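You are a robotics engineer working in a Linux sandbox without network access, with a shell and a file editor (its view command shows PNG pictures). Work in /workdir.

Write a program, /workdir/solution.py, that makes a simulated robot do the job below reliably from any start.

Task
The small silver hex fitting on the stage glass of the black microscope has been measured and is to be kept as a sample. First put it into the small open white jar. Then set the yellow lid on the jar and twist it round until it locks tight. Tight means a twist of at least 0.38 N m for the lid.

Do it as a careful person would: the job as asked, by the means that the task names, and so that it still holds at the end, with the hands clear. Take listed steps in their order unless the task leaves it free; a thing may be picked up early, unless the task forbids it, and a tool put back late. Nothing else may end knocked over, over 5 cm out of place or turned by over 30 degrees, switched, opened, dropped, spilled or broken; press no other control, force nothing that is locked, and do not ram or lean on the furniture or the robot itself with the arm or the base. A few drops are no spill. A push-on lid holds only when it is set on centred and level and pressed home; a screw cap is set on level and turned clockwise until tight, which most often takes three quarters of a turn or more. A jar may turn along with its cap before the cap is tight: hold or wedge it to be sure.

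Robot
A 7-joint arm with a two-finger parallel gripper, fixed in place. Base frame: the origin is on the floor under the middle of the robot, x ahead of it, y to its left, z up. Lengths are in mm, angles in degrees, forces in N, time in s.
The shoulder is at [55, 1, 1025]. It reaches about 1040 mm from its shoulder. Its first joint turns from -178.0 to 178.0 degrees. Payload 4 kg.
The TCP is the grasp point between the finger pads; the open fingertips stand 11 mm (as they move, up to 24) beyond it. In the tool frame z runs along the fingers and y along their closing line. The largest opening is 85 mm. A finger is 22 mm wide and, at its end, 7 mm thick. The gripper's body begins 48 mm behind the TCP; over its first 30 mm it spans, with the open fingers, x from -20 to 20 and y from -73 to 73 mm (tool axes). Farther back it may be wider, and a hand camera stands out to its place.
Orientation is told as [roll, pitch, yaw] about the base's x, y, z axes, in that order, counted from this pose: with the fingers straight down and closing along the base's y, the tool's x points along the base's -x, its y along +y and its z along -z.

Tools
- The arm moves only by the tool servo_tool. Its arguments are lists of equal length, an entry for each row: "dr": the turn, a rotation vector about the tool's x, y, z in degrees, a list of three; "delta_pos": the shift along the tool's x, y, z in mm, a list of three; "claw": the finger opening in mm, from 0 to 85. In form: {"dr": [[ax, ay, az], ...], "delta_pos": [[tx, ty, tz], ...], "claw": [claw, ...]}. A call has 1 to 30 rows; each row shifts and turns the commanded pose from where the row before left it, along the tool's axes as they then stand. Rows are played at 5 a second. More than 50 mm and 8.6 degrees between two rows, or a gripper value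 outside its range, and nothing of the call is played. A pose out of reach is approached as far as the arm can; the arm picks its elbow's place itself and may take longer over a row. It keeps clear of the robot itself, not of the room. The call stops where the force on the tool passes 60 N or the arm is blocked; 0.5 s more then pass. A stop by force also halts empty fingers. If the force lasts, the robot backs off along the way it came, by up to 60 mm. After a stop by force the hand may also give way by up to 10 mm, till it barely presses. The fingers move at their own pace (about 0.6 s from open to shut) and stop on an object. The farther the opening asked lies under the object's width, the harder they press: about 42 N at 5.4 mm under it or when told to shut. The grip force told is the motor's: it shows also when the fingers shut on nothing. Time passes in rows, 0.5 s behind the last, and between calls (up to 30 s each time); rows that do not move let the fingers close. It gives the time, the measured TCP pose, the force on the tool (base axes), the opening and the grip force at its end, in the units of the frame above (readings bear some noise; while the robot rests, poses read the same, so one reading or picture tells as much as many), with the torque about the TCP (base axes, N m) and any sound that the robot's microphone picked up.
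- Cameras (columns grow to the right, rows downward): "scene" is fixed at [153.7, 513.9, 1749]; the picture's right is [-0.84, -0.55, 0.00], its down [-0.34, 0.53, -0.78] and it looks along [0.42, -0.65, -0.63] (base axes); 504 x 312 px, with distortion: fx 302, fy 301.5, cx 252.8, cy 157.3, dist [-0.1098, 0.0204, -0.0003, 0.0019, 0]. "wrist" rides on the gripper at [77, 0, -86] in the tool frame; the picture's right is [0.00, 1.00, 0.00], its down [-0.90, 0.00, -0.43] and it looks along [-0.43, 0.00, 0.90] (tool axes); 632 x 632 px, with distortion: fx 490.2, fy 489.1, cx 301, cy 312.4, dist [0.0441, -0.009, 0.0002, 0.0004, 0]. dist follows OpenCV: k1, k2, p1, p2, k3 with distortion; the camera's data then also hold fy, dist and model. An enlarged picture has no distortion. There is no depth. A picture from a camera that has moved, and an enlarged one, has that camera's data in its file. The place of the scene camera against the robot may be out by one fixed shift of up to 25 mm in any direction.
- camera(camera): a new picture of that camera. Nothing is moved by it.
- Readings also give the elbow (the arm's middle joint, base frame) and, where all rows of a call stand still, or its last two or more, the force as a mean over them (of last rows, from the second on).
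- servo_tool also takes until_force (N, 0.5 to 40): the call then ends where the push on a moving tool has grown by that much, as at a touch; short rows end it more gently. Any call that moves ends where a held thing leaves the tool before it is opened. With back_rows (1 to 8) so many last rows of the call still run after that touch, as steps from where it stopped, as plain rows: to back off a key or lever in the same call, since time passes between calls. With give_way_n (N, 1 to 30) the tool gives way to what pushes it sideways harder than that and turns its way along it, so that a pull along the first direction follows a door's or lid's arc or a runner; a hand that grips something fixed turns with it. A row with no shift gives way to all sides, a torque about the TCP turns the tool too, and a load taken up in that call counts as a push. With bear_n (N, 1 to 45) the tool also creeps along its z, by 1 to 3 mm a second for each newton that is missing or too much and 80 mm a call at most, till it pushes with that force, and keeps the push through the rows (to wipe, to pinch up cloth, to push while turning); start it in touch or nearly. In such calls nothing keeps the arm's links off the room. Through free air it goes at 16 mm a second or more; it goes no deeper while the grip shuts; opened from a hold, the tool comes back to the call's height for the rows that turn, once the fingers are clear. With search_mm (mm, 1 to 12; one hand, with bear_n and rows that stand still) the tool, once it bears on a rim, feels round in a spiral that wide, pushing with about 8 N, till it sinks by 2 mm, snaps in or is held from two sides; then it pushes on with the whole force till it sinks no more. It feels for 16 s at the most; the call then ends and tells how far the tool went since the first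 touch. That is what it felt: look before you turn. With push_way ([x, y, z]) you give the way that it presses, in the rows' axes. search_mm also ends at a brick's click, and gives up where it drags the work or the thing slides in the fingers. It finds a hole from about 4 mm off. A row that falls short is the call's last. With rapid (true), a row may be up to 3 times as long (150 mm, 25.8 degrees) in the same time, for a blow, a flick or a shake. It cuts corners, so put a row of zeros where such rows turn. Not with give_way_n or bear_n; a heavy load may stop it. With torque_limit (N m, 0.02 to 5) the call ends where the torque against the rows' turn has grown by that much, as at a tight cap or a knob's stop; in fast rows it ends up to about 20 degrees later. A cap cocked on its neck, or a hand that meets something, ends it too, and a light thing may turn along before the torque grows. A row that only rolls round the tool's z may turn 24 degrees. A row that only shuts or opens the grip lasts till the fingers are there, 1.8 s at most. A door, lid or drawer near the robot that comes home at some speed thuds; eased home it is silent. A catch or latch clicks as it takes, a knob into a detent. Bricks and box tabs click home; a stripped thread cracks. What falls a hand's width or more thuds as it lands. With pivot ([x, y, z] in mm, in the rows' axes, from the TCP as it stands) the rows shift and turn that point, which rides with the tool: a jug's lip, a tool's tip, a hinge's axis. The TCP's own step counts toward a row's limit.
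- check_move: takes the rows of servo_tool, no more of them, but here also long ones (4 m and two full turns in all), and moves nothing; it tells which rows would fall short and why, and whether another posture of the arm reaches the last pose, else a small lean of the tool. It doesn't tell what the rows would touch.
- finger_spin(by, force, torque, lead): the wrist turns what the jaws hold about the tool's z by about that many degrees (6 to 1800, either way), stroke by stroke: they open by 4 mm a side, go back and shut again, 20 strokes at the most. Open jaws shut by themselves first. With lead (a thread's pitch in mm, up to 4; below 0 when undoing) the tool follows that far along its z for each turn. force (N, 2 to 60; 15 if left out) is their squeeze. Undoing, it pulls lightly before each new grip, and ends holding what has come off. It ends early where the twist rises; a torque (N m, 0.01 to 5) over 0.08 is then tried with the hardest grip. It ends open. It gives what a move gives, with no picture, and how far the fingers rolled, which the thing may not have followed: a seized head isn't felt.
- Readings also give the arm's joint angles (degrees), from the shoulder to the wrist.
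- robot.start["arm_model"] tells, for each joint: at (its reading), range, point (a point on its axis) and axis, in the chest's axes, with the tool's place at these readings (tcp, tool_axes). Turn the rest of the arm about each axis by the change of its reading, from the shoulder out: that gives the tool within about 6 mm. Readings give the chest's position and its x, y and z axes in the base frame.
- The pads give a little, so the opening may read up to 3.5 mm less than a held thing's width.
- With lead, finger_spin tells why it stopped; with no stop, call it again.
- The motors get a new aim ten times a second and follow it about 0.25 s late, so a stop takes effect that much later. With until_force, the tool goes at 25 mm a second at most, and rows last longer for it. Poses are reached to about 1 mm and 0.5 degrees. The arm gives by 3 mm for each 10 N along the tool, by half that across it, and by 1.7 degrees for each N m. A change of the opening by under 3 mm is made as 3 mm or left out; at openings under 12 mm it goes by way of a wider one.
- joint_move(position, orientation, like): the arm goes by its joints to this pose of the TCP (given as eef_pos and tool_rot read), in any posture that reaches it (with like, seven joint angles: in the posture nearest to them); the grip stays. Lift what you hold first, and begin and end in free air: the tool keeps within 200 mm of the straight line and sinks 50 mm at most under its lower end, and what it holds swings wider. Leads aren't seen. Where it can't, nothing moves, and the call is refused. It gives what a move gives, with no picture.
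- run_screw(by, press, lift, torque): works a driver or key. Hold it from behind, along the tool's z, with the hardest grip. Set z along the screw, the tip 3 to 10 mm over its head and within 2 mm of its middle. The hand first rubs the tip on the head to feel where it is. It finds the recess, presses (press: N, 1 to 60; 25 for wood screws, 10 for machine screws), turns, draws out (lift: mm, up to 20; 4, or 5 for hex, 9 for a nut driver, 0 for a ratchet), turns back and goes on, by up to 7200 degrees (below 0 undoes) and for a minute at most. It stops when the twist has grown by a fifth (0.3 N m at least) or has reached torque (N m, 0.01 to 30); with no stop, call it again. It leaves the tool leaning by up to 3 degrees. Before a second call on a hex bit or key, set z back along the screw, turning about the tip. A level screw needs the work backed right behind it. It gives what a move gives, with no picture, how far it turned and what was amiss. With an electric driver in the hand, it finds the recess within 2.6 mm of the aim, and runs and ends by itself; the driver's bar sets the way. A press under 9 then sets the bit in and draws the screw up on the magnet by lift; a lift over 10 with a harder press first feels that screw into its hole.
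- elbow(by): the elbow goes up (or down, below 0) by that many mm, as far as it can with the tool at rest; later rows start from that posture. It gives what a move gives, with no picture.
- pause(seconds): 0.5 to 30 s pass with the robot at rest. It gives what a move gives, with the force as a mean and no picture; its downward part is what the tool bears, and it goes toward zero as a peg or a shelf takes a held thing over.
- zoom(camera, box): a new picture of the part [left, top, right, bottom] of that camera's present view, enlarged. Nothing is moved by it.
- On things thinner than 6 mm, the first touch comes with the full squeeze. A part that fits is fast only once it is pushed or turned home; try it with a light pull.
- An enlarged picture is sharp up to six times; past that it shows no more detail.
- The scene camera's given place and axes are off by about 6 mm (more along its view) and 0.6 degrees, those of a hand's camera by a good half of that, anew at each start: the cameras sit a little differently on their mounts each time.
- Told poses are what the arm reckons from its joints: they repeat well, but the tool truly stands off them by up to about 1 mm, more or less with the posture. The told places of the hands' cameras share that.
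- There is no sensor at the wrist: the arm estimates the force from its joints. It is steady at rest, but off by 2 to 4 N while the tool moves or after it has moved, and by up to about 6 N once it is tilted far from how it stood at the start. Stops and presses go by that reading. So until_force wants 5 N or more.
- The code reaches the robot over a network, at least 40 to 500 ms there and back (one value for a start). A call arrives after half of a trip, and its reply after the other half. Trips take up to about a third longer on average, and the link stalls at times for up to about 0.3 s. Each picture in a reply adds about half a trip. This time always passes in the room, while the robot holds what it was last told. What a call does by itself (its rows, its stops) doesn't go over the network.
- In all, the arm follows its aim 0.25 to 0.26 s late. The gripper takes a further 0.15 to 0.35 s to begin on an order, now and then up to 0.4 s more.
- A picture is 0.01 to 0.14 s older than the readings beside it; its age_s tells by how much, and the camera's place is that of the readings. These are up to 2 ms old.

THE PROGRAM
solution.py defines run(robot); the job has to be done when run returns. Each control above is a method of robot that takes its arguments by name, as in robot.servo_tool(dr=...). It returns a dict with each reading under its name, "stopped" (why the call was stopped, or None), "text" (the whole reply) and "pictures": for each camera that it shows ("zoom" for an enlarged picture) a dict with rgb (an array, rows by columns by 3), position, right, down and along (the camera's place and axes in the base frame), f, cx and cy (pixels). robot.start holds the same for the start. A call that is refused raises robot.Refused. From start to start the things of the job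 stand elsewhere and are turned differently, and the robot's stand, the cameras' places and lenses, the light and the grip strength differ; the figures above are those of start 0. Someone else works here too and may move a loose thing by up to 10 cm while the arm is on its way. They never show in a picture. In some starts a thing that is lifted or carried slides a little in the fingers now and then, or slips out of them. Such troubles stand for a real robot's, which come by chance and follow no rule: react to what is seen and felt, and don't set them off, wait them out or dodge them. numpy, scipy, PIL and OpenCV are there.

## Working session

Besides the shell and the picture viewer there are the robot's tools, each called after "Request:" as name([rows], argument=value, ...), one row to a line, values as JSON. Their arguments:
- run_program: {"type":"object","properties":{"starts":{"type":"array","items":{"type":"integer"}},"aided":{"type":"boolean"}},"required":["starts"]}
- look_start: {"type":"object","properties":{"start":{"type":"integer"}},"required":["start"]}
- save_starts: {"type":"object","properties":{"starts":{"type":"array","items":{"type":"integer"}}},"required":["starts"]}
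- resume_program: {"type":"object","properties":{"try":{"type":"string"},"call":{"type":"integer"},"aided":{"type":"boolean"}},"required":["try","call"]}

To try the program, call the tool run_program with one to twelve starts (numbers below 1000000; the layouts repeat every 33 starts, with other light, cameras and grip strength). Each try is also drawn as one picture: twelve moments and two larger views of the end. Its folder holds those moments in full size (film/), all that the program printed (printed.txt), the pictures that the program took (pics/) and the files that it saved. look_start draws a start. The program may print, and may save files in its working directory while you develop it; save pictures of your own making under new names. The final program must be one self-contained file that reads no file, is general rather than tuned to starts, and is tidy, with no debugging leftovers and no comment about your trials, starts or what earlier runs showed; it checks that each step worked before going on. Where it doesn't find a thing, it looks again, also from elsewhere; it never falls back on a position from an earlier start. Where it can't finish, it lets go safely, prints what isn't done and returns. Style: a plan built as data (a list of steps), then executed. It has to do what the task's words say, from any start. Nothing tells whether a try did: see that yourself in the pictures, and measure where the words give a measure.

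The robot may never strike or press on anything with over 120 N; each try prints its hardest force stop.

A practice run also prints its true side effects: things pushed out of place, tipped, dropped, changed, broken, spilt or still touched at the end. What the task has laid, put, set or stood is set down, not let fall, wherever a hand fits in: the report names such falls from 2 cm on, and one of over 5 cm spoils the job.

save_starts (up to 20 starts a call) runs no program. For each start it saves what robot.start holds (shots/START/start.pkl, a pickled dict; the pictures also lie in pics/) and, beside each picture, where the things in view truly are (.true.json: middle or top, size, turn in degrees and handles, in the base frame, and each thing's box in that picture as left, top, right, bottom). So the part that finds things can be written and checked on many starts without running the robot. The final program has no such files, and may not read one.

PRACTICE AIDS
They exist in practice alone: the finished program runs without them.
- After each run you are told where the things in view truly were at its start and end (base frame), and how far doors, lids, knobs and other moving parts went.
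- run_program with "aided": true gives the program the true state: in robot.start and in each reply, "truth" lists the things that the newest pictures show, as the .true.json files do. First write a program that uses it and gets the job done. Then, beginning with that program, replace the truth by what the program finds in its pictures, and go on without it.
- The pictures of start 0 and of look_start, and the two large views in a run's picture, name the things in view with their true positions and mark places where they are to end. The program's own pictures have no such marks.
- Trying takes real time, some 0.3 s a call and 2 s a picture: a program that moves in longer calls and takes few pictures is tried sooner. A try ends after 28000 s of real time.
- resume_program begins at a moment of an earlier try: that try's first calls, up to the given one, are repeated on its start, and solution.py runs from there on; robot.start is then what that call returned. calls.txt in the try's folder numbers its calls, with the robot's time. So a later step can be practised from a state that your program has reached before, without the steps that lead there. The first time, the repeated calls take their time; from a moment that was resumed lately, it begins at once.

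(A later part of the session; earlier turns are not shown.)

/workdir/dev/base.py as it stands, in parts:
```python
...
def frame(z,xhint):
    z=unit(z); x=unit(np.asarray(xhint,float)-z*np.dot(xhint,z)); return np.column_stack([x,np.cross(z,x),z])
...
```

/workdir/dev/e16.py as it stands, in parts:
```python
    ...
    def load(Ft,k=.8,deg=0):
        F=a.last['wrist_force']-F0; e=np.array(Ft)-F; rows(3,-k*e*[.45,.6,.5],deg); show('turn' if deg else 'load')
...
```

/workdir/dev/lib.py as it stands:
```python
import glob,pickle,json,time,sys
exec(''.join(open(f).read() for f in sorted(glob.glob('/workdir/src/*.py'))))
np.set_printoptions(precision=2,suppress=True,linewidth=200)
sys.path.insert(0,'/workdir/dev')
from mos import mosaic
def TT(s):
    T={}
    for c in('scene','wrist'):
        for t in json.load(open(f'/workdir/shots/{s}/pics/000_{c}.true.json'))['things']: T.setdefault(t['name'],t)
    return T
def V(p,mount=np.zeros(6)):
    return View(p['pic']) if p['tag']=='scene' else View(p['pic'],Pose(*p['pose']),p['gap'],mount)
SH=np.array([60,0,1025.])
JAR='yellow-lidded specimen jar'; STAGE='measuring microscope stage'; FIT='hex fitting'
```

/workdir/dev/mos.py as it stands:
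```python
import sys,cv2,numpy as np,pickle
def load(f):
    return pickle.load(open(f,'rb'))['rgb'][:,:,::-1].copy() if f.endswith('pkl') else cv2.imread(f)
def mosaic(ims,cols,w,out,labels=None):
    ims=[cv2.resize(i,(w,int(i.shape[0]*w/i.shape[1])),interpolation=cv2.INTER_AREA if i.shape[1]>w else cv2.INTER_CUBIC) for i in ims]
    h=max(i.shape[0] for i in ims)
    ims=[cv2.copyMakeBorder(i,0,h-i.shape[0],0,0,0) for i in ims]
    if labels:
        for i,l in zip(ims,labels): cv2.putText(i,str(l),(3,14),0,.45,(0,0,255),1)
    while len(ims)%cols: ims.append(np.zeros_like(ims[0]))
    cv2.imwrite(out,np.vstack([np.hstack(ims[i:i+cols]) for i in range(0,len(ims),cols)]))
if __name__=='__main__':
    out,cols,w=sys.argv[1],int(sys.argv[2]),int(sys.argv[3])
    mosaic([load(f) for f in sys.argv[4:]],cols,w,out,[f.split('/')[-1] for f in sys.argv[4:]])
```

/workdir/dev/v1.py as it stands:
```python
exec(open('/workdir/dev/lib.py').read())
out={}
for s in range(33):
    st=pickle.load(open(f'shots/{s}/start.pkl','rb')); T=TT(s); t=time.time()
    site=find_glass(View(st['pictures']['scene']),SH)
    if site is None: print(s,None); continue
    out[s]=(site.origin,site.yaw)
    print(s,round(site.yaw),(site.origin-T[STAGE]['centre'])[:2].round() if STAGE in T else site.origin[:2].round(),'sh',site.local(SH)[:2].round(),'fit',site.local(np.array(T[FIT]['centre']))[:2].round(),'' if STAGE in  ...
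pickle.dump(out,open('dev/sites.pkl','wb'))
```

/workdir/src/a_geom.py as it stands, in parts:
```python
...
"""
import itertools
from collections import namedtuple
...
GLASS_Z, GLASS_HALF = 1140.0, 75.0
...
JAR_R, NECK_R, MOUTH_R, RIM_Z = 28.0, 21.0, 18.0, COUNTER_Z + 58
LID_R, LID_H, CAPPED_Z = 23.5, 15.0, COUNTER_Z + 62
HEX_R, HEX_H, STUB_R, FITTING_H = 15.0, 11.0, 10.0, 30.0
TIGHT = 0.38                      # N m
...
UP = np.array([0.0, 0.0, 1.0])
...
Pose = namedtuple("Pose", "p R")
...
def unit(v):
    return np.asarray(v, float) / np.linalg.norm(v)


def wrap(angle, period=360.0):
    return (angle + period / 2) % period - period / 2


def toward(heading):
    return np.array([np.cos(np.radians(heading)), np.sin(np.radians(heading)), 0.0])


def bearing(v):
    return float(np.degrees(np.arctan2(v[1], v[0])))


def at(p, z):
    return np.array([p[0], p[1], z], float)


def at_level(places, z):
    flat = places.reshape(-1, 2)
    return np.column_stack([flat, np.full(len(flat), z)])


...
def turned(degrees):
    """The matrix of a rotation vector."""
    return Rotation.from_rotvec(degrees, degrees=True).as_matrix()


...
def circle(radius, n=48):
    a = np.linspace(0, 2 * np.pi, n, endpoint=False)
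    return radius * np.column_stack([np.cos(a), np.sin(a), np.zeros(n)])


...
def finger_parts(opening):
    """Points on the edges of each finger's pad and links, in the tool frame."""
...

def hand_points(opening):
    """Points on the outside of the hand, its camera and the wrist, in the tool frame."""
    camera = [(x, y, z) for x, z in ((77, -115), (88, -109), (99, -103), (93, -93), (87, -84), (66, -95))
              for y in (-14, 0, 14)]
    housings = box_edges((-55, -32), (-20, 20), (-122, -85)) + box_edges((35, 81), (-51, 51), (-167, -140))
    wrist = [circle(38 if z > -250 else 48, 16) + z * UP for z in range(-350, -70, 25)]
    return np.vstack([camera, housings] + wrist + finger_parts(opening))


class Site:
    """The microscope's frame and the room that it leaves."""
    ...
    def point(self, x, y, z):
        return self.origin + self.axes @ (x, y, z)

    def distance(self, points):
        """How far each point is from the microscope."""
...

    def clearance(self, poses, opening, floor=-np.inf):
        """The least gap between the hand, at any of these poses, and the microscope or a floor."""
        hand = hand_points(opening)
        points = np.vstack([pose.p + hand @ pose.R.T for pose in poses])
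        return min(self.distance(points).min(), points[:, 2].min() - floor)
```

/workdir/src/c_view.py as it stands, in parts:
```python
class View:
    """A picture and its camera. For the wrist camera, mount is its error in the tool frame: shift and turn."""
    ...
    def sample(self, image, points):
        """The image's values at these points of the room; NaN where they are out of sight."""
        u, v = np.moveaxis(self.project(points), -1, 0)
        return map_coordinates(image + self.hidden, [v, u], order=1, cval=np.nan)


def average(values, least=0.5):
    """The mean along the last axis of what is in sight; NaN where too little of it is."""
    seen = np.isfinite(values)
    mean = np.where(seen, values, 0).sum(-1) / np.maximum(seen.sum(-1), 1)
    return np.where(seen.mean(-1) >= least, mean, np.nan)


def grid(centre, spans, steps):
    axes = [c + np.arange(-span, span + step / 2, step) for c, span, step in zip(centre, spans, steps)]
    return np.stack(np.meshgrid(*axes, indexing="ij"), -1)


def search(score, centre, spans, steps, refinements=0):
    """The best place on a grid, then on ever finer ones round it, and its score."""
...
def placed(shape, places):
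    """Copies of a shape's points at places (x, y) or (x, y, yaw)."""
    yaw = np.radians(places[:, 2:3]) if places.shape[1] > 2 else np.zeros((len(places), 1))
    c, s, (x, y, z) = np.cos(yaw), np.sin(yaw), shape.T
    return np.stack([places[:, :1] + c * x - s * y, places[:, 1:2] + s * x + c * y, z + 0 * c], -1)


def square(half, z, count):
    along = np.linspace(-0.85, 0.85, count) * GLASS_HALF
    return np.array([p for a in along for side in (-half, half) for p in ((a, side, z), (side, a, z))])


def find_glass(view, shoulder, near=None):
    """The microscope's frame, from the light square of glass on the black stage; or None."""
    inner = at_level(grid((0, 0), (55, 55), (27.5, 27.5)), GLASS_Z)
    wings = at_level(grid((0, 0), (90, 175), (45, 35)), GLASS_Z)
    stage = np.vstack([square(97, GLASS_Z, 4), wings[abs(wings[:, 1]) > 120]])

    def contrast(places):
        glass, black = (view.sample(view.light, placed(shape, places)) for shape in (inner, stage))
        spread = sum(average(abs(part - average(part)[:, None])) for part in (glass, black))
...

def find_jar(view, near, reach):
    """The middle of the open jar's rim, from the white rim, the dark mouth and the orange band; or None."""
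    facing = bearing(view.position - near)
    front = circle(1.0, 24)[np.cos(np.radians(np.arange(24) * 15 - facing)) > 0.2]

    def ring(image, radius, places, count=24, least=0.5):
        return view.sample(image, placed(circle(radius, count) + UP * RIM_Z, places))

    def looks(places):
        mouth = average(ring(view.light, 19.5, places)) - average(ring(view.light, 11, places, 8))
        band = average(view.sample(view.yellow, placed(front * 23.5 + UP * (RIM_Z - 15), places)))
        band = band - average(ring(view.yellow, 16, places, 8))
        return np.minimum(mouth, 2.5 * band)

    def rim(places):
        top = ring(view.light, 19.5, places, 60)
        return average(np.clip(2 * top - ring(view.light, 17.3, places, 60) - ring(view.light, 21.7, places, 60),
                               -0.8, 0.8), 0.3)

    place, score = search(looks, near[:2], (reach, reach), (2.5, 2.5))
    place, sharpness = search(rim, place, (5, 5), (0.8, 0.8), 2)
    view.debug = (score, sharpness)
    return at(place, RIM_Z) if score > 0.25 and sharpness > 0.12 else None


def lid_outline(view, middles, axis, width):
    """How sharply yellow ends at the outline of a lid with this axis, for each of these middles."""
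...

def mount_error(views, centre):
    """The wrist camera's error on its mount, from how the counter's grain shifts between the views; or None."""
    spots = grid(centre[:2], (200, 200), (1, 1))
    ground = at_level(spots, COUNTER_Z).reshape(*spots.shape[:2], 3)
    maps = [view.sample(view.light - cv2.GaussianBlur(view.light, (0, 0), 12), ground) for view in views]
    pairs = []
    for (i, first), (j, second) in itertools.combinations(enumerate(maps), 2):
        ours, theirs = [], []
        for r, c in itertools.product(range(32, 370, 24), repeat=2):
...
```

```bash
cd /workdir; python3 - <<'E'
s=open('src/c_view.py').read()
i=s.index("def find_glass"); j=s.index("def find_jar")
s=s[:i]+'''def find_glass(view, shoulder):
    """The microscope's frame, from the light square of glass on the black stage; or None."""
    pane = at_level(grid((0, 0), (55, 55), (27.5, 27.5)), GLASS_Z)
    wings = at_level(grid((0, 0), (100, 195), (20, 15)), GLASS_Z)
    wings = wings[abs(wings[:, 1]) > 125]

    def light(shape, places):
        return view.sample(view.light, placed(shape, places))

    def contrast(places):
        glass, black = light(pane, places), light(square(97, GLASS_Z, 6), places)
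        spread = sum(average(abs(part - average(part)[:, None])) for part in (glass, black))
        return average(glass, 0.7) - average(black, 0.7) - 1.5 * spread

    def edges(width):
        inside, outside = square(GLASS_HALF - width, GLASS_Z, 12), square(GLASS_HALF + width, GLASS_Z, 12)
        return lambda places: average(np.clip(light(inside, places) - light(outside, places), -0.6, 0.6), 0.8)

    place, score = search(contrast, (*shoulder[:2], 0), (1000, 1000, 30), (20, 20, 30))
    place, _ = search(edges(8), place, (28, 28, 45), (4, 4, 3))
    place, sharpness = search(edges(2.5), place, (8, 8, 4), (1.6, 1.6, 1), 2)
    view.debug = (score, sharpness)
    if score < 0.25 or sharpness < 0.33:
        return None
    ahead = bearing(at(place, 0) - shoulder)
    ways = np.array([(*place[:2], ahead + wrap(place[2] + turn - ahead, 180)) for turn in (0, 90)])
    tone = np.nanmedian(light(square(97, GLASS_Z, 6), ways))
    unlike_stage = np.nan_to_num(average(np.minimum(abs(light(wings, ways) - tone), 0.7), 0.2), nan=0.3)
    view.debug += tuple(unlike_stage)
    way = ways[np.argmin(unlike_stage + 0.004 * abs(ways[:, 2] - ahead))]
    return Site(way[:2], way[2])


'''+s[j:]
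s=s.replace("front * 23.5 + UP * (RIM_Z - 15)","front * 22.5 + UP * (RIM_Z - 14)").replace("score > 0.25 and sharpness > 0.12","score > 0.4 and sharpness > 0.25")
s=s.replace("def ring(image, radius, places, count=24, least=0.5)","def ring(image, radius, places, count=24)")
i=s.index("def mount_error")
s=s[:i]+'''def fitting_edges(axes, sight):
    """Points on the edges of a fitting with these axes that are seen from this direction, and the ways across
    the edges; the points are counted from the middle of its foot."""
    sight = axes.T @ unit(sight)
    corners, side = circle(HEX_R, 6), unit(np.cross(UP, sight) + 1e-6) * STUB_R
    lines = [(corners[k - 1] + z * UP, corners[k] + z * UP) for k in range(6) for z in (0, HEX_H)]
    lines += [(corner, corner + HEX_H * UP) for corner in corners]
    lines += [(s * side + z * UP, s * side + (z + 9) * UP) for s in (-1, 1) for z in (HEX_H, HEX_H + 9)]
    points = [a + (b - a) * t for a, b in lines for t in (0.2, 0.4, 0.6, 0.8)]
    along = [b - a for a, b in lines for _ in range(4)]
    for radius, z, count in ((STUB_R - 0.3, FITTING_H, 24), (BORE_R, FITTING_H, 12), (STUB_R, HEX_H, 20),
                             (BORE_R, 0, 12)):
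        points += list(circle(radius, count) + z * UP)
        along += list(np.cross(UP, circle(1, count)))
    points, across = np.array(points), np.cross(along, sight)
    ray = points[:, None] + np.arange(1, 36)[:, None] * sight
    flats = (ray @ (circle(1, 12)[1::2]).T).max(-1)
    radius, z = np.hypot(ray[..., 0], ray[..., 1]), ray[..., 2]
    solid = (z > 0.2) & ((flats < 12.7) & (z < HEX_H - 0.2) | (radius < STUB_R - 0.5) & (z < FITTING_H - 0.2))
    seen = ~solid.any(1)
    across = across / np.maximum(np.linalg.norm(across, axis=1, keepdims=True), 1e-6)
    return points[seen] @ axes.T, across[seen] @ axes.T


def fitting_outline(view, feet, axes, width):
    """How sharp the picture is along the edges of a fitting with these axes, for each of these feet."""
    points, across = fitting_edges(axes, view.position - feet.mean(0))
    one, other = (view.sample(view.light, feet[:, None] + points + d * across) for d in (-width, width))
    return average(np.minimum(abs(one - other), 0.4), 0.4)


def fit_fitting(view, axes, foot, plane, reach, step, width, spins, refinements=0):
    """The best score and pose of a fitting, shifted from this foot in a plane and spun about its own axis."""
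    fits = []
    for spin in spins:
        spun = axes @ turned(UP * spin)
        shift, score = search(lambda shifts: fitting_outline(view, foot + shifts @ plane, spun, width),
                              (0, 0), (reach, reach), (step, step), refinements)
        fits.append((score, Pose(foot + shift @ plane, spun)))
    return max(fits, key=lambda fit: fit[0])


def find_standing_fitting(view, near, reach):
    """The pose of the fitting's foot, standing on the level of near; or None."""
    level = np.eye(3)[:2]
    _, pose = fit_fitting(view, np.eye(3), near, level, reach, 2.0, 1.6, (0, 30))
    score, pose = fit_fitting(view, np.eye(3), pose.p, level, 4, 0.8, 0.8, range(0, 60, 10), 1)
    view.debug = (score,)
    return pose if score > 0.15 else None


def find_held_fitting(view, expected):
    """The pose of the fitting between the fingers, where it may have slid or swung from the expected one."""
    hand, grip = view.hand, expected.p + expected.R[:, 2] * GRIP_ON_STUB
    plane, fits = hand.R[:, [0, 2]].T, []
    for swing in range(-30, 31, 5):
        axes = turned(hand.R[:, 1] * swing) @ expected.R
        score, pose = fit_fitting(view, axes, grip - axes[:, 2] * GRIP_ON_STUB, plane, 10, 1.0, 0.9, (0, 20, 40))
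        fits.append((score - 0.0004 * abs(swing) - 0.001 * np.linalg.norm(pose.p - expected.p), pose))
    pose = max(fits, key=lambda fit: fit[0])[1]
    score, pose = fit_fitting(view, pose.R, pose.p, plane, 1.5, 0.5, 0.6, (-10, -5, 0, 5, 10))
    view.debug = (score,)
    return pose if score > 0.12 else None


def find_held_lid(view, expected):
    """The lid's middle and axis between the fingers, where it may have slid or swung; or None."""
    plane, fits = view.hand.R[:, [0, 2]].T, []
    for swing in range(-24, 25, 2):
        axis = turned(view.hand.R[:, 1] * swing) @ UP
        shift, _ = search(lambda shifts: lid_outline(view, expected + shifts @ plane, axis, 1.5),
                          (0, 0), (12, 12), (1, 1))
        shift, score = search(lambda shifts: lid_outline(view, expected + shifts @ plane, axis, 0.6),
                              shift, (2, 2), (0.4, 0.4))
        fits.append((score - 0.001 * abs(swing) - 0.002 * np.linalg.norm(shift), expected + shift @ plane, axis))
    score, middle, axis = max(fits, key=lambda fit: fit[0])
    view.debug = (score,)
    return (middle, axis) if score > 0.2 else None


def jar_hangs_below(view, lid):
    """Whether the white jar shows under a lid that is seen from the side."""
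    front = np.array([toward(bearing(view.position - lid) + a) for a in range(-40, 41, 5)])
    band = view.sample(view.yellow, lid + front * 22.5 - UP * 10.5)
    belly = view.sample(view.light, np.vstack([lid + front * 27.5 - UP * drop for drop in (24, 30, 36)]))
    rough = np.nanmedian(abs(np.diff(belly)))
    view.debug = (np.nanmedian(band), np.nanmedian(belly), rough)
    return np.nanmedian(band) > 0.25


'''+s[i:]
open('src/c_view.py','w').write(s)
s=open('src/a_geom.py').read()
s=s.replace("HEX_R, HEX_H, STUB_R, FITTING_H = 15.0, 11.0, 10.0, 30.0","HEX_R, HEX_H, STUB_R, BORE_R, FITTING_H = 15.0, 11.0, 10.0, 4.7, 30.0\nGRIP_ON_STUB = 25.0               # above the fitting's foot")
i=s.index("    def clearance(")
s=s[:i]+'''    def clearance(self, poses, opening, floor=-np.inf, jar=None):
        """The least gap between the hand at these poses and the microscope, a floor or the jar."""
        hand = hand_points(opening)
        points = np.vstack([pose.p + hand @ pose.R.T for pose in poses])
        gaps = [self.distance(points), points[:, 2] - floor]
        if jar is not None:
            beside = np.hypot(*(points - jar)[:, :2].T) - JAR_R
            gaps.append(np.hypot(np.maximum(beside, 0), np.maximum(points[:, 2] - CAPPED_Z, 0)))
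        return float(np.min(gaps))
'''
s=s.replace('''def hand_points(opening):
    """Points on the outside of the hand, its camera and the wrist, in the tool frame."""''','''@functools.cache
def hand_points(opening):
    """Points on the outside of the hand, its camera and the wrist, in the tool frame; with no opening, no fingers."""''').replace("wrist + finger_parts(opening))","wrist + (finger_parts(opening) if opening else []))").replace("import itertools","import functools\nimport itertools")
open('src/a_geom.py','w').write(s)
s=open('dev/v1.py').read()
s=s.replace("site=find_glass(View(st['pictures']['scene']),SH)","v=View(st['pictures']['scene']); site=find_glass(v,SH)").replace("print(s,None)","print(s,None,np.array(v.debug))").replace("round(time.time()-t,1))","np.array(v.debug))")
open('dev/v1.py','w').write(s)
E
time python3 dev/v1.py
cat > dev/v2.py <<'E'
exec(open('/workdir/dev/lib.py').read())
for s in (7,14,16,29):
    P,T=pickle.load(open(f'runs/023_start{s}/pics.pkl','rb')); st=T[STAGE]; site=Site(st['centre'],bearing(st['axis'])+90)
    vs=[V(p) for p in P if p['tag'] in('cal','shut')]
    m=mount_error(vs,site.point(-130,410,0))
    for p in P:
        if p['tag'] not in('hub','glass'): continue
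        v=V(p,m); o=[s,p['tag']]; t=time.time()
        g=find_glass(v,SH); o+=['glass',g and ((g.origin-site.origin)[:2],round(g.yaw-site.yaw,1)),np.array(v.debug)]
        f=find_standing_fitting(v,at(site.origin,1140),84); o+=[f and (f.p-T[FIT]['centre'])[:2],np.array(v.debug)]
        print(*o,round(time.time()-t,1))
E
python3 dev/v2.py
```

```text
0 None [0.55 0.31]
1 None [0.53 0.28]
2 None [0.55 0.29]
3 0 [ 595. -150.] sh [-536.  146.] fit [ 34. -44.] [array([-122.,  326.]), array([-230.,  418.])] [0.57 0.36 0.09 0.38]
4 None [0.17 0.35]
5 1 [-13. -28.] sh [-664.  287.] fit [-20.  77.]  [0.49 0.38 0.15 0.5 ]
6 None [0.22 0.24]
7 None [0.21 0.41]
8 None [0.3  0.25]
9 0 [ -6. -29.] sh [-624.  228.] fit [-51. -22.]  [0.41 0.42 0.18 0.57]
10 None [-0.02  0.04]
11 None [0.11 0.34]
12 0 [ 7. 19.] sh [-636.  -73.] fit [  8. -51.]  [0.44 0.47 0.31 0.54]
13 None [0.55 0.26]
14 None [0.1  0.37]
15 0 [-1. 13.] sh [-678.  240.] fit [-11.  36.]  [0.62 0.55 0.19 0.43]
16 -1 [10. -2.] sh [-693.  245.] fit [26. 24.]  [0.52 0.49 0.18 0.5 ]
17 -45 [ 316. -653.] sh [-644.  277.] fit [38. 29.] [array([-68., 409.]), array([-243.,  457.])] [0.42 0.41 0.2  0.5 ]
18 None [0.52 0.32]
19 -44 [ 446. -739.] sh [-792.  260.] fit [37.  1.] [array([-85., 215.]), array([-232.,  430.])] [0.52 0.56 0.35 0.21]
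20 45 [-14. -13.] sh [-529.  507.] fit [-13.  41.]  [0.37 0.52 0.16 0.49]
21 46 [  9. -10.] sh [-542.  328.] fit [49.  4.]  [0.29 0.44 0.19 0.51]
22 89 [470. 514.] sh [-521.  400.] fit [-63. -38.] [array([ 52., 257.])] [0.44 0.35 0.49 0.22]
23 None [0.23 0.37]
24 None [-0.02  0.01]
25 -45 [ 303. -717.] sh [-677.  338.] fit [59. -4.] [array([-105.,  228.]), array([-169.,  445.])] [0.47 0.54 0.47 0.19]
26 None [-0.04  0.03]
27 0 [ 11. -15.] sh [-641.  266.] fit [-37. -37.]  [0.48 0.55 0.18 0.55]
28 None [0.21 0.37]
29 None [0.29 0.27]
30 0 [ -0. -10.] sh [-628.  266.] fit [14.  3.]  [0.44 0.41 0.18 0.39]
31 None [0.02 0.32]
32 None [0.25 0.37]
7 hub glass None [-0.27  0.17] None [0.11] 0.8
7 hub glass None [-0.13  0.26] [ 2.2  -0.53] [0.3] 0.7
7 glass glass (array([2.8, 1.4]), np.float64(-0.9)) [0.81 0.58 0.08 0.4 ] [2.2 0. ] [0.28] 0.7
14 hub glass (array([-0.04, -0.11]), np.float64(0.1)) [0.63 0.6  0.11 0.44] [2.07 0.6 ] [0.23] 0.7
14 hub glass None [-0.26  0.21] None [-9.] 0.6
14 glass glass None [-0.26  0.22] None [-9.] 0.7
16 hub glass (array([-43.82,   0.33]), np.float64(-0.0)) [0.3  0.39 0.21 0.35] [ 4.53 -1.47] [0.27] 0.9
16 hub glass None [-0.19  0.19] None [-9.] 0.8
16 glass glass (array([ 1.42, -1.44]), np.float64(0.0)) [0.69 0.6  0.11 0.3 ] [ 3.07 -1.2 ] [0.25] 0.9
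29 hub glass None [-0.12  0.2 ] None [0.08] 0.8
29 hub glass None [-0.32  0.11] None [0.1] 0.8
29 glass glass (array([1.33, 0.44]), np.float64(0.1)) [0.45 0.6  0.14 0.44] [0.67 0.  ] [0.25] 0.7
real	0m13.756s
user	0m10.996s
sys	0m2.670s
```

```bash
cd /workdir && ls && ls src dev runs | head -120 && cat src/a_geom.py
```

```text
dev
pics
runs
shots
solution.py
src
start0
tab.py
dev:
base.py
e1.py
e10.py
e11.py
e12.py
e13.py
e14.py
e15.py
e16.py
e2.py
e3.py
e4.py
e5.py
e6.py
e7.py
e8.py
e9.py
lg.sh
lib.py
lp.py
m1.py
m2.py
m3.py
m4.py
m5.py
m6.py
m7.py
mos.py
sites.pkl
t1.py
v1.py
v2.py
v3.py
v4.py

runs:
002_start1
004_start0
005_start0
006_start0
007_start0
008_start0
009_start0
010_start0
011_start0
012_start0
013_start0
014_start0
015_start0
016_start0
017_start0
018_start0
019_start0
020_start0
021_start0
022_start0
023_start14
023_start16
023_start19
023_start2
023_start22
023_start25
023_start29
023_start7

src:
a_geom.py
b_arm.py
c_view.py
"""Put the hex fitting from the microscope's stage glass into the jar and screw the yellow lid on tight.

Lengths are in mm, angles in degrees and forces in N. Everything is found with the cameras. One hand cannot
hold the jar and turn the lid, so for the last twist the jar is wedged between the counter and the side of
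the microscope's base, and afterwards it is put back where it stood.
"""
import functools
import itertools
from collections import namedtuple

import cv2
import numpy as np
from scipy.ndimage import map_coordinates
from scipy.optimize import least_squares
from scipy.spatial.transform import Rotation

# The workplace and the things, heights above the floor.
COUNTER_Z = 914.0
CLUTTER_Z = COUNTER_Z + 65        # nothing loose on the counter is taller
GLASS_Z, GLASS_HALF = 1140.0, 75.0
BASE_SIDE = 178.0                 # from the lens axis to the side of the microscope's base
COUNTER_EDGE = -264.0             # from the lens axis to the counter's front edge
JAR_R, NECK_R, MOUTH_R, RIM_Z = 28.0, 21.0, 18.0, COUNTER_Z + 58
LID_R, LID_H, CAPPED_Z = 23.5, 15.0, COUNTER_Z + 62
HEX_R, HEX_H, STUB_R, BORE_R, FITTING_H = 15.0, 11.0, 10.0, 4.7, 30.0
GRIP_ON_STUB = 25.0               # above the fitting's foot
TIGHT = 0.38                      # N m

# The microscope and its surroundings in its own frame: x toward the wall, y to the left.
BOXES = np.array([
    (-118, 118, -210, 210, 1080, 1140),       # stage
    (-135, 135, -135, 135, 1005, 1080),       # cross slide
    (-140, 295, -178, 178, 914, 1012),        # base
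    (-228, -118, -112, -12, 1012, 1112),      # feed screw
    (-172, -137, 88, 134, 952, 1004),         # lamp dial
    (35, 155, -48, 48, 1310, 1900),           # head
    (148, 285, -75, 75, 1005, 1900),          # column
    (-150, 330, -900, -215, 914, 1200),       # readout
    (60, 330, -900, -150, 1200, 1900),        # monitor
    (300, 900, -2000, 2000, 0, 3000),         # wall
], float)
POSTS = [(42.0, 1260.0, 1293.0), (35.0, 1290.0, 1900.0)]     # ring light and lens: radius, bottom, top

UP = np.array([0.0, 0.0, 1.0])
TOOL_AT_ZERO = np.diag([-1.0, 1.0, -1.0])
Pose = namedtuple("Pose", "p R")


class Setback(Exception):
    """A step did not work this time."""


def unit(v):
    return np.asarray(v, float) / np.linalg.norm(v)


def wrap(angle, period=360.0):
    return (angle + period / 2) % period - period / 2


def toward(heading):
    return np.array([np.cos(np.radians(heading)), np.sin(np.radians(heading)), 0.0])


def bearing(v):
    return float(np.degrees(np.arctan2(v[1], v[0])))


def at(p, z):
    return np.array([p[0], p[1], z], float)


def at_level(places, z):
    flat = places.reshape(-1, 2)
    return np.column_stack([flat, np.full(len(flat), z)])


def apart(p, q):
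    return float(np.hypot(p[0] - q[0], p[1] - q[1]))


def turned(degrees):
    """The matrix of a rotation vector."""
    return Rotation.from_rotvec(degrees, degrees=True).as_matrix()


def turn_between(R0, R1):
    """The rotation vector from R0 to R1 in the axes of R0."""
    return Rotation.from_matrix(R0.T @ R1).as_rotvec(degrees=True)


def tool(heading, tilt=0.0):
    """Tool axes with the fingers raised by tilt toward the heading, closing level, the camera on top."""
    ahead, s, c = toward(heading), np.sin(np.radians(tilt)), np.cos(np.radians(tilt))
    x, z = ahead * c + UP * s, ahead * s - UP * c
    return np.column_stack([x, np.cross(z, x), z])


def heading_of(R):
    return bearing(np.cross(UP, R[:, 1]))


def shifted(pose, by):
    return Pose(pose.p + by, pose.R)


def between(a, b, step, angle):
    """Evenly spaced poses on the straight way from a (left out) to b."""
    turn = turn_between(a.R, b.R)
    n = int(max(1, np.ceil(np.linalg.norm(b.p - a.p) / step), np.ceil(np.linalg.norm(turn) / angle)))
    return [Pose(a.p + (b.p - a.p) * k / n, a.R @ turned(turn * k / n)) for k in range(1, n + 1)]


def circle(radius, n=48):
    a = np.linspace(0, 2 * np.pi, n, endpoint=False)
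    return radius * np.column_stack([np.cos(a), np.sin(a), np.zeros(n)])


def box_edges(*spans):
    axes = [np.linspace(lo, hi, int(abs(hi - lo) / 12) + 2) for lo, hi in spans]
    return [p for p in itertools.product(*axes) if sum(v in span for v, span in zip(p, spans)) >= 2]


def finger_parts(opening):
    """Points on the edges of each finger's pad and links, in the tool frame."""
    half, tip = opening / 2, 24 - opening ** 2 / 560
    parts = [((-11, 11), (half, half + 9), (tip - 40, tip)),
             ((-14, 14), (half + 3, half + 26), (tip - 62, tip - 36)),
             ((-18, 18), (half / 2 + 12, half / 2 + 52), (-80, tip - 62))]
    return [np.array(box_edges(*part)) * (1, side, 1) for part in parts for side in (-1, 1)]


@functools.cache
def hand_points(opening):
    """Points on the outside of the hand, its camera and the wrist, in the tool frame; with no opening, no fingers."""
    camera = [(x, y, z) for x, z in ((77, -115), (88, -109), (99, -103), (93, -93), (87, -84), (66, -95))
              for y in (-14, 0, 14)]
    housings = box_edges((-55, -32), (-20, 20), (-122, -85)) + box_edges((35, 81), (-51, 51), (-167, -140))
    wrist = [circle(38 if z > -250 else 48, 16) + z * UP for z in range(-350, -70, 25)]
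    return np.vstack([camera, housings] + wrist + (finger_parts(opening) if opening else []))


class Site:
    """The microscope's frame and the room that it leaves."""

    def __init__(self, centre, yaw):
        self.origin, self.yaw, self.axes = at(centre, 0), yaw, turned(UP * yaw)

    def local(self, points):
        return (points - self.origin) @ self.axes

    def point(self, x, y, z):
        return self.origin + self.axes @ (x, y, z)

    def distance(self, points):
        """How far each point is from the microscope."""
        p = self.local(points)
        out = np.maximum(BOXES[:, 0::2] - p[..., None, :], p[..., None, :] - BOXES[:, 1::2])
        gaps = [np.linalg.norm(np.maximum(out, 0), axis=-1).min(-1)]
        r, z = np.hypot(p[..., 0], p[..., 1]), p[..., 2]
        gaps += [np.hypot(np.maximum(r - radius, 0), z - np.clip(z, lo, hi)) for radius, lo, hi in POSTS]
        return np.min(gaps, axis=0)

    def clearance(self, poses, opening, floor=-np.inf, jar=None):
        """The least gap between the hand at these poses and the microscope, a floor or the jar."""
        hand = hand_points(opening)
        points = np.vstack([pose.p + hand @ pose.R.T for pose in poses])
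        gaps = [self.distance(points), points[:, 2] - floor]
        if jar is not None:
            beside = np.hypot(*(points - jar)[:, :2].T) - JAR_R
            gaps.append(np.hypot(np.maximum(beside, 0), np.maximum(points[:, 2] - CAPPED_Z, 0)))
        return float(np.min(gaps))
```

```bash
cd /workdir && cat src/b_arm.py
```

```text
class Kinematics:
    """The arm's geometry, from the model that the robot tells."""

    def __init__(self, start):
        model, chest = start["arm_model"], np.array(start["chest position"])
        self.angles, self.limits = np.array(model["at"]), np.array(model["range"], float)
        self.points = np.array(model["point"]) + chest
        self.axes = np.array([unit(axis) for axis in model["axis"]])
        self.tcp = Pose(np.array(model["tcp"]) + chest, np.array(model["tool_axes"]).T)
        self.shoulder = at(self.points[0], self.points[1][2])
        self.hand_length = float((self.tcp.p - self.points[5]) @ self.tcp.R[:, 2])

    def pose(self, joints):
        R, shift = np.eye(3), np.zeros(3)
        for turn, point in zip(turned(self.axes * (joints - self.angles)[:, None]), self.points):
            shift, R = shift + R @ (point - turn @ point), R @ turn
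        return Pose(R @ self.tcp.p + shift, R @ self.tcp.R)

    def wrist(self, pose):
        return pose.p - self.hand_length * pose.R[:, 2] - self.shoulder

    def comfortable(self, pose):
        """Whether the arm is neither stretched nor folded up at this pose."""
        wrist = self.wrist(pose)
        return 320 < np.linalg.norm(wrist) < 705 and np.hypot(*wrist[:2]) > 170

    def postures(self, pose):
        """The joint angles that reach the pose with the elbow up, those farthest from the wrist's stops first."""
        def error(six):
            now = self.pose(np.insert(six, 2, 0))
            return np.r_[now.p - pose.p, 5 * turn_between(now.R, pose.R)]

        low, high = np.delete(self.limits + (3, -3), 2, axis=0).T
        found = []
        for wrist in ((0, 60, 0), (0, -40, 0), (90, 50, -90), (-90, 50, 90), (0, 60, 140), (0, 60, -140)):
            guess = np.r_[np.clip(bearing(self.wrist(pose)), -150, 150), 15, 100, wrist]
            fit = least_squares(error, guess, bounds=(low, high), max_nfev=25)
            joints = np.insert(fit.x, 2, 0)
            if np.linalg.norm(fit.fun) < 1 and all(np.abs(joints - other).max() > 20 for other in found):
                found.append(joints)
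        return sorted(found, key=lambda joints: abs(joints[4]) + 0.5 * abs(joints[6]))


class Arm:
    """Moves of the tool to poses in the base frame."""

    def __init__(self, robot):
        self.robot, self.reading, self.claw = robot, robot.start, 85.0
        self.kinematics = Kinematics(robot.start)

    @property
    def pose(self):
        turn = Rotation.from_euler("xyz", self.reading["tool_rot"], degrees=True).as_matrix()
        return Pose(np.array(self.reading["eef_pos"], float), turn @ TOOL_AT_ZERO)

    @property
    def joints(self):
        return np.array(self.reading["joint angles"], float)

    @property
    def force(self):
        return np.array(self.reading.get("mean force", self.reading["wrist_force"]), float)

    @property
    def gap(self):
        return self.reading["finger_gap"]

    def rows(self, poses):
        pairs = list(zip([self.pose] + poses, poses))
        return {"dr": [turn_between(a.R, b.R).tolist() for a, b in pairs],
                "delta_pos": [(a.R.T @ (b.p - a.p)).tolist() for a, b in pairs],
                "claw": [float(self.claw)] * len(pairs)}

    def play(self, poses, **options):
        """Play one row for each pose; tells why the arm stopped early, or None."""
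        rows = self.rows(poses)
        for first in range(0, len(poses), 30):
            self.reading = self.robot.servo_tool(**{k: v[first:first + 30] for k, v in rows.items()}, **options)
            if self.reading["stopped"]:
                return self.reading["stopped"]
        return None

    def way(self, goals, step, angle):
        return [pose for a, b in zip([self.pose] + goals, goals) for pose in between(a, b, step, angle)]

    def can_reach(self, goals):
        return "would fall short" not in self.robot.check_move(**self.rows(self.way(goals, 400, 60)))

    def move(self, *goals, step=30.0, **options):
        """Go straight from goal to goal; it is a setback not to arrive."""
        poses = []
        for a, b in zip((self.pose,) + goals, goals):
            poses += between(a, b, step, 7.0) + [b]
        stopped = self.play(poses[:-1], **options)
        if stopped or np.linalg.norm(self.pose.p - goals[-1].p) > 8:
            raise Setback(f"the arm did not get there ({stopped or 'out of reach'})")

    def settle(self, goal, **options):
        """Go to the goal and take out what error is left."""
        for _ in range(3):
            self.move(goal, **options)
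            if np.linalg.norm(self.pose.p - goal.p) < 0.6 and np.linalg.norm(turn_between(self.pose.R, goal.R)) < 0.6:
                break

    def feel(self, by, force=6.0):
        """Creep along this shift; tells whether something was touched."""
        return bool(self.play(between(self.pose, shifted(self.pose, by), 2.0, 7.0), until_force=force))

    def grip(self, opening):
        self.claw = opening
        self.play([self.pose])

    def rest(self):
        self.play([self.pose] * 2)

    def swing(self, pose, joints):
        """Go by the joints to the pose, in this posture; tells whether the arm went."""
        angles = Rotation.from_matrix(pose.R @ TOOL_AT_ZERO).as_euler("xyz", degrees=True)
        try:
            self.reading = self.robot.joint_move(position=pose.p.tolist(), orientation=angles.tolist(),
                                                 like=joints.tolist())
        except self.robot.Refused:
            return False
        return not self.reading["stopped"]

    def swing_path(self, joints):
        return [self.kinematics.pose(q) for q in np.linspace(self.joints, joints, 25)]
```

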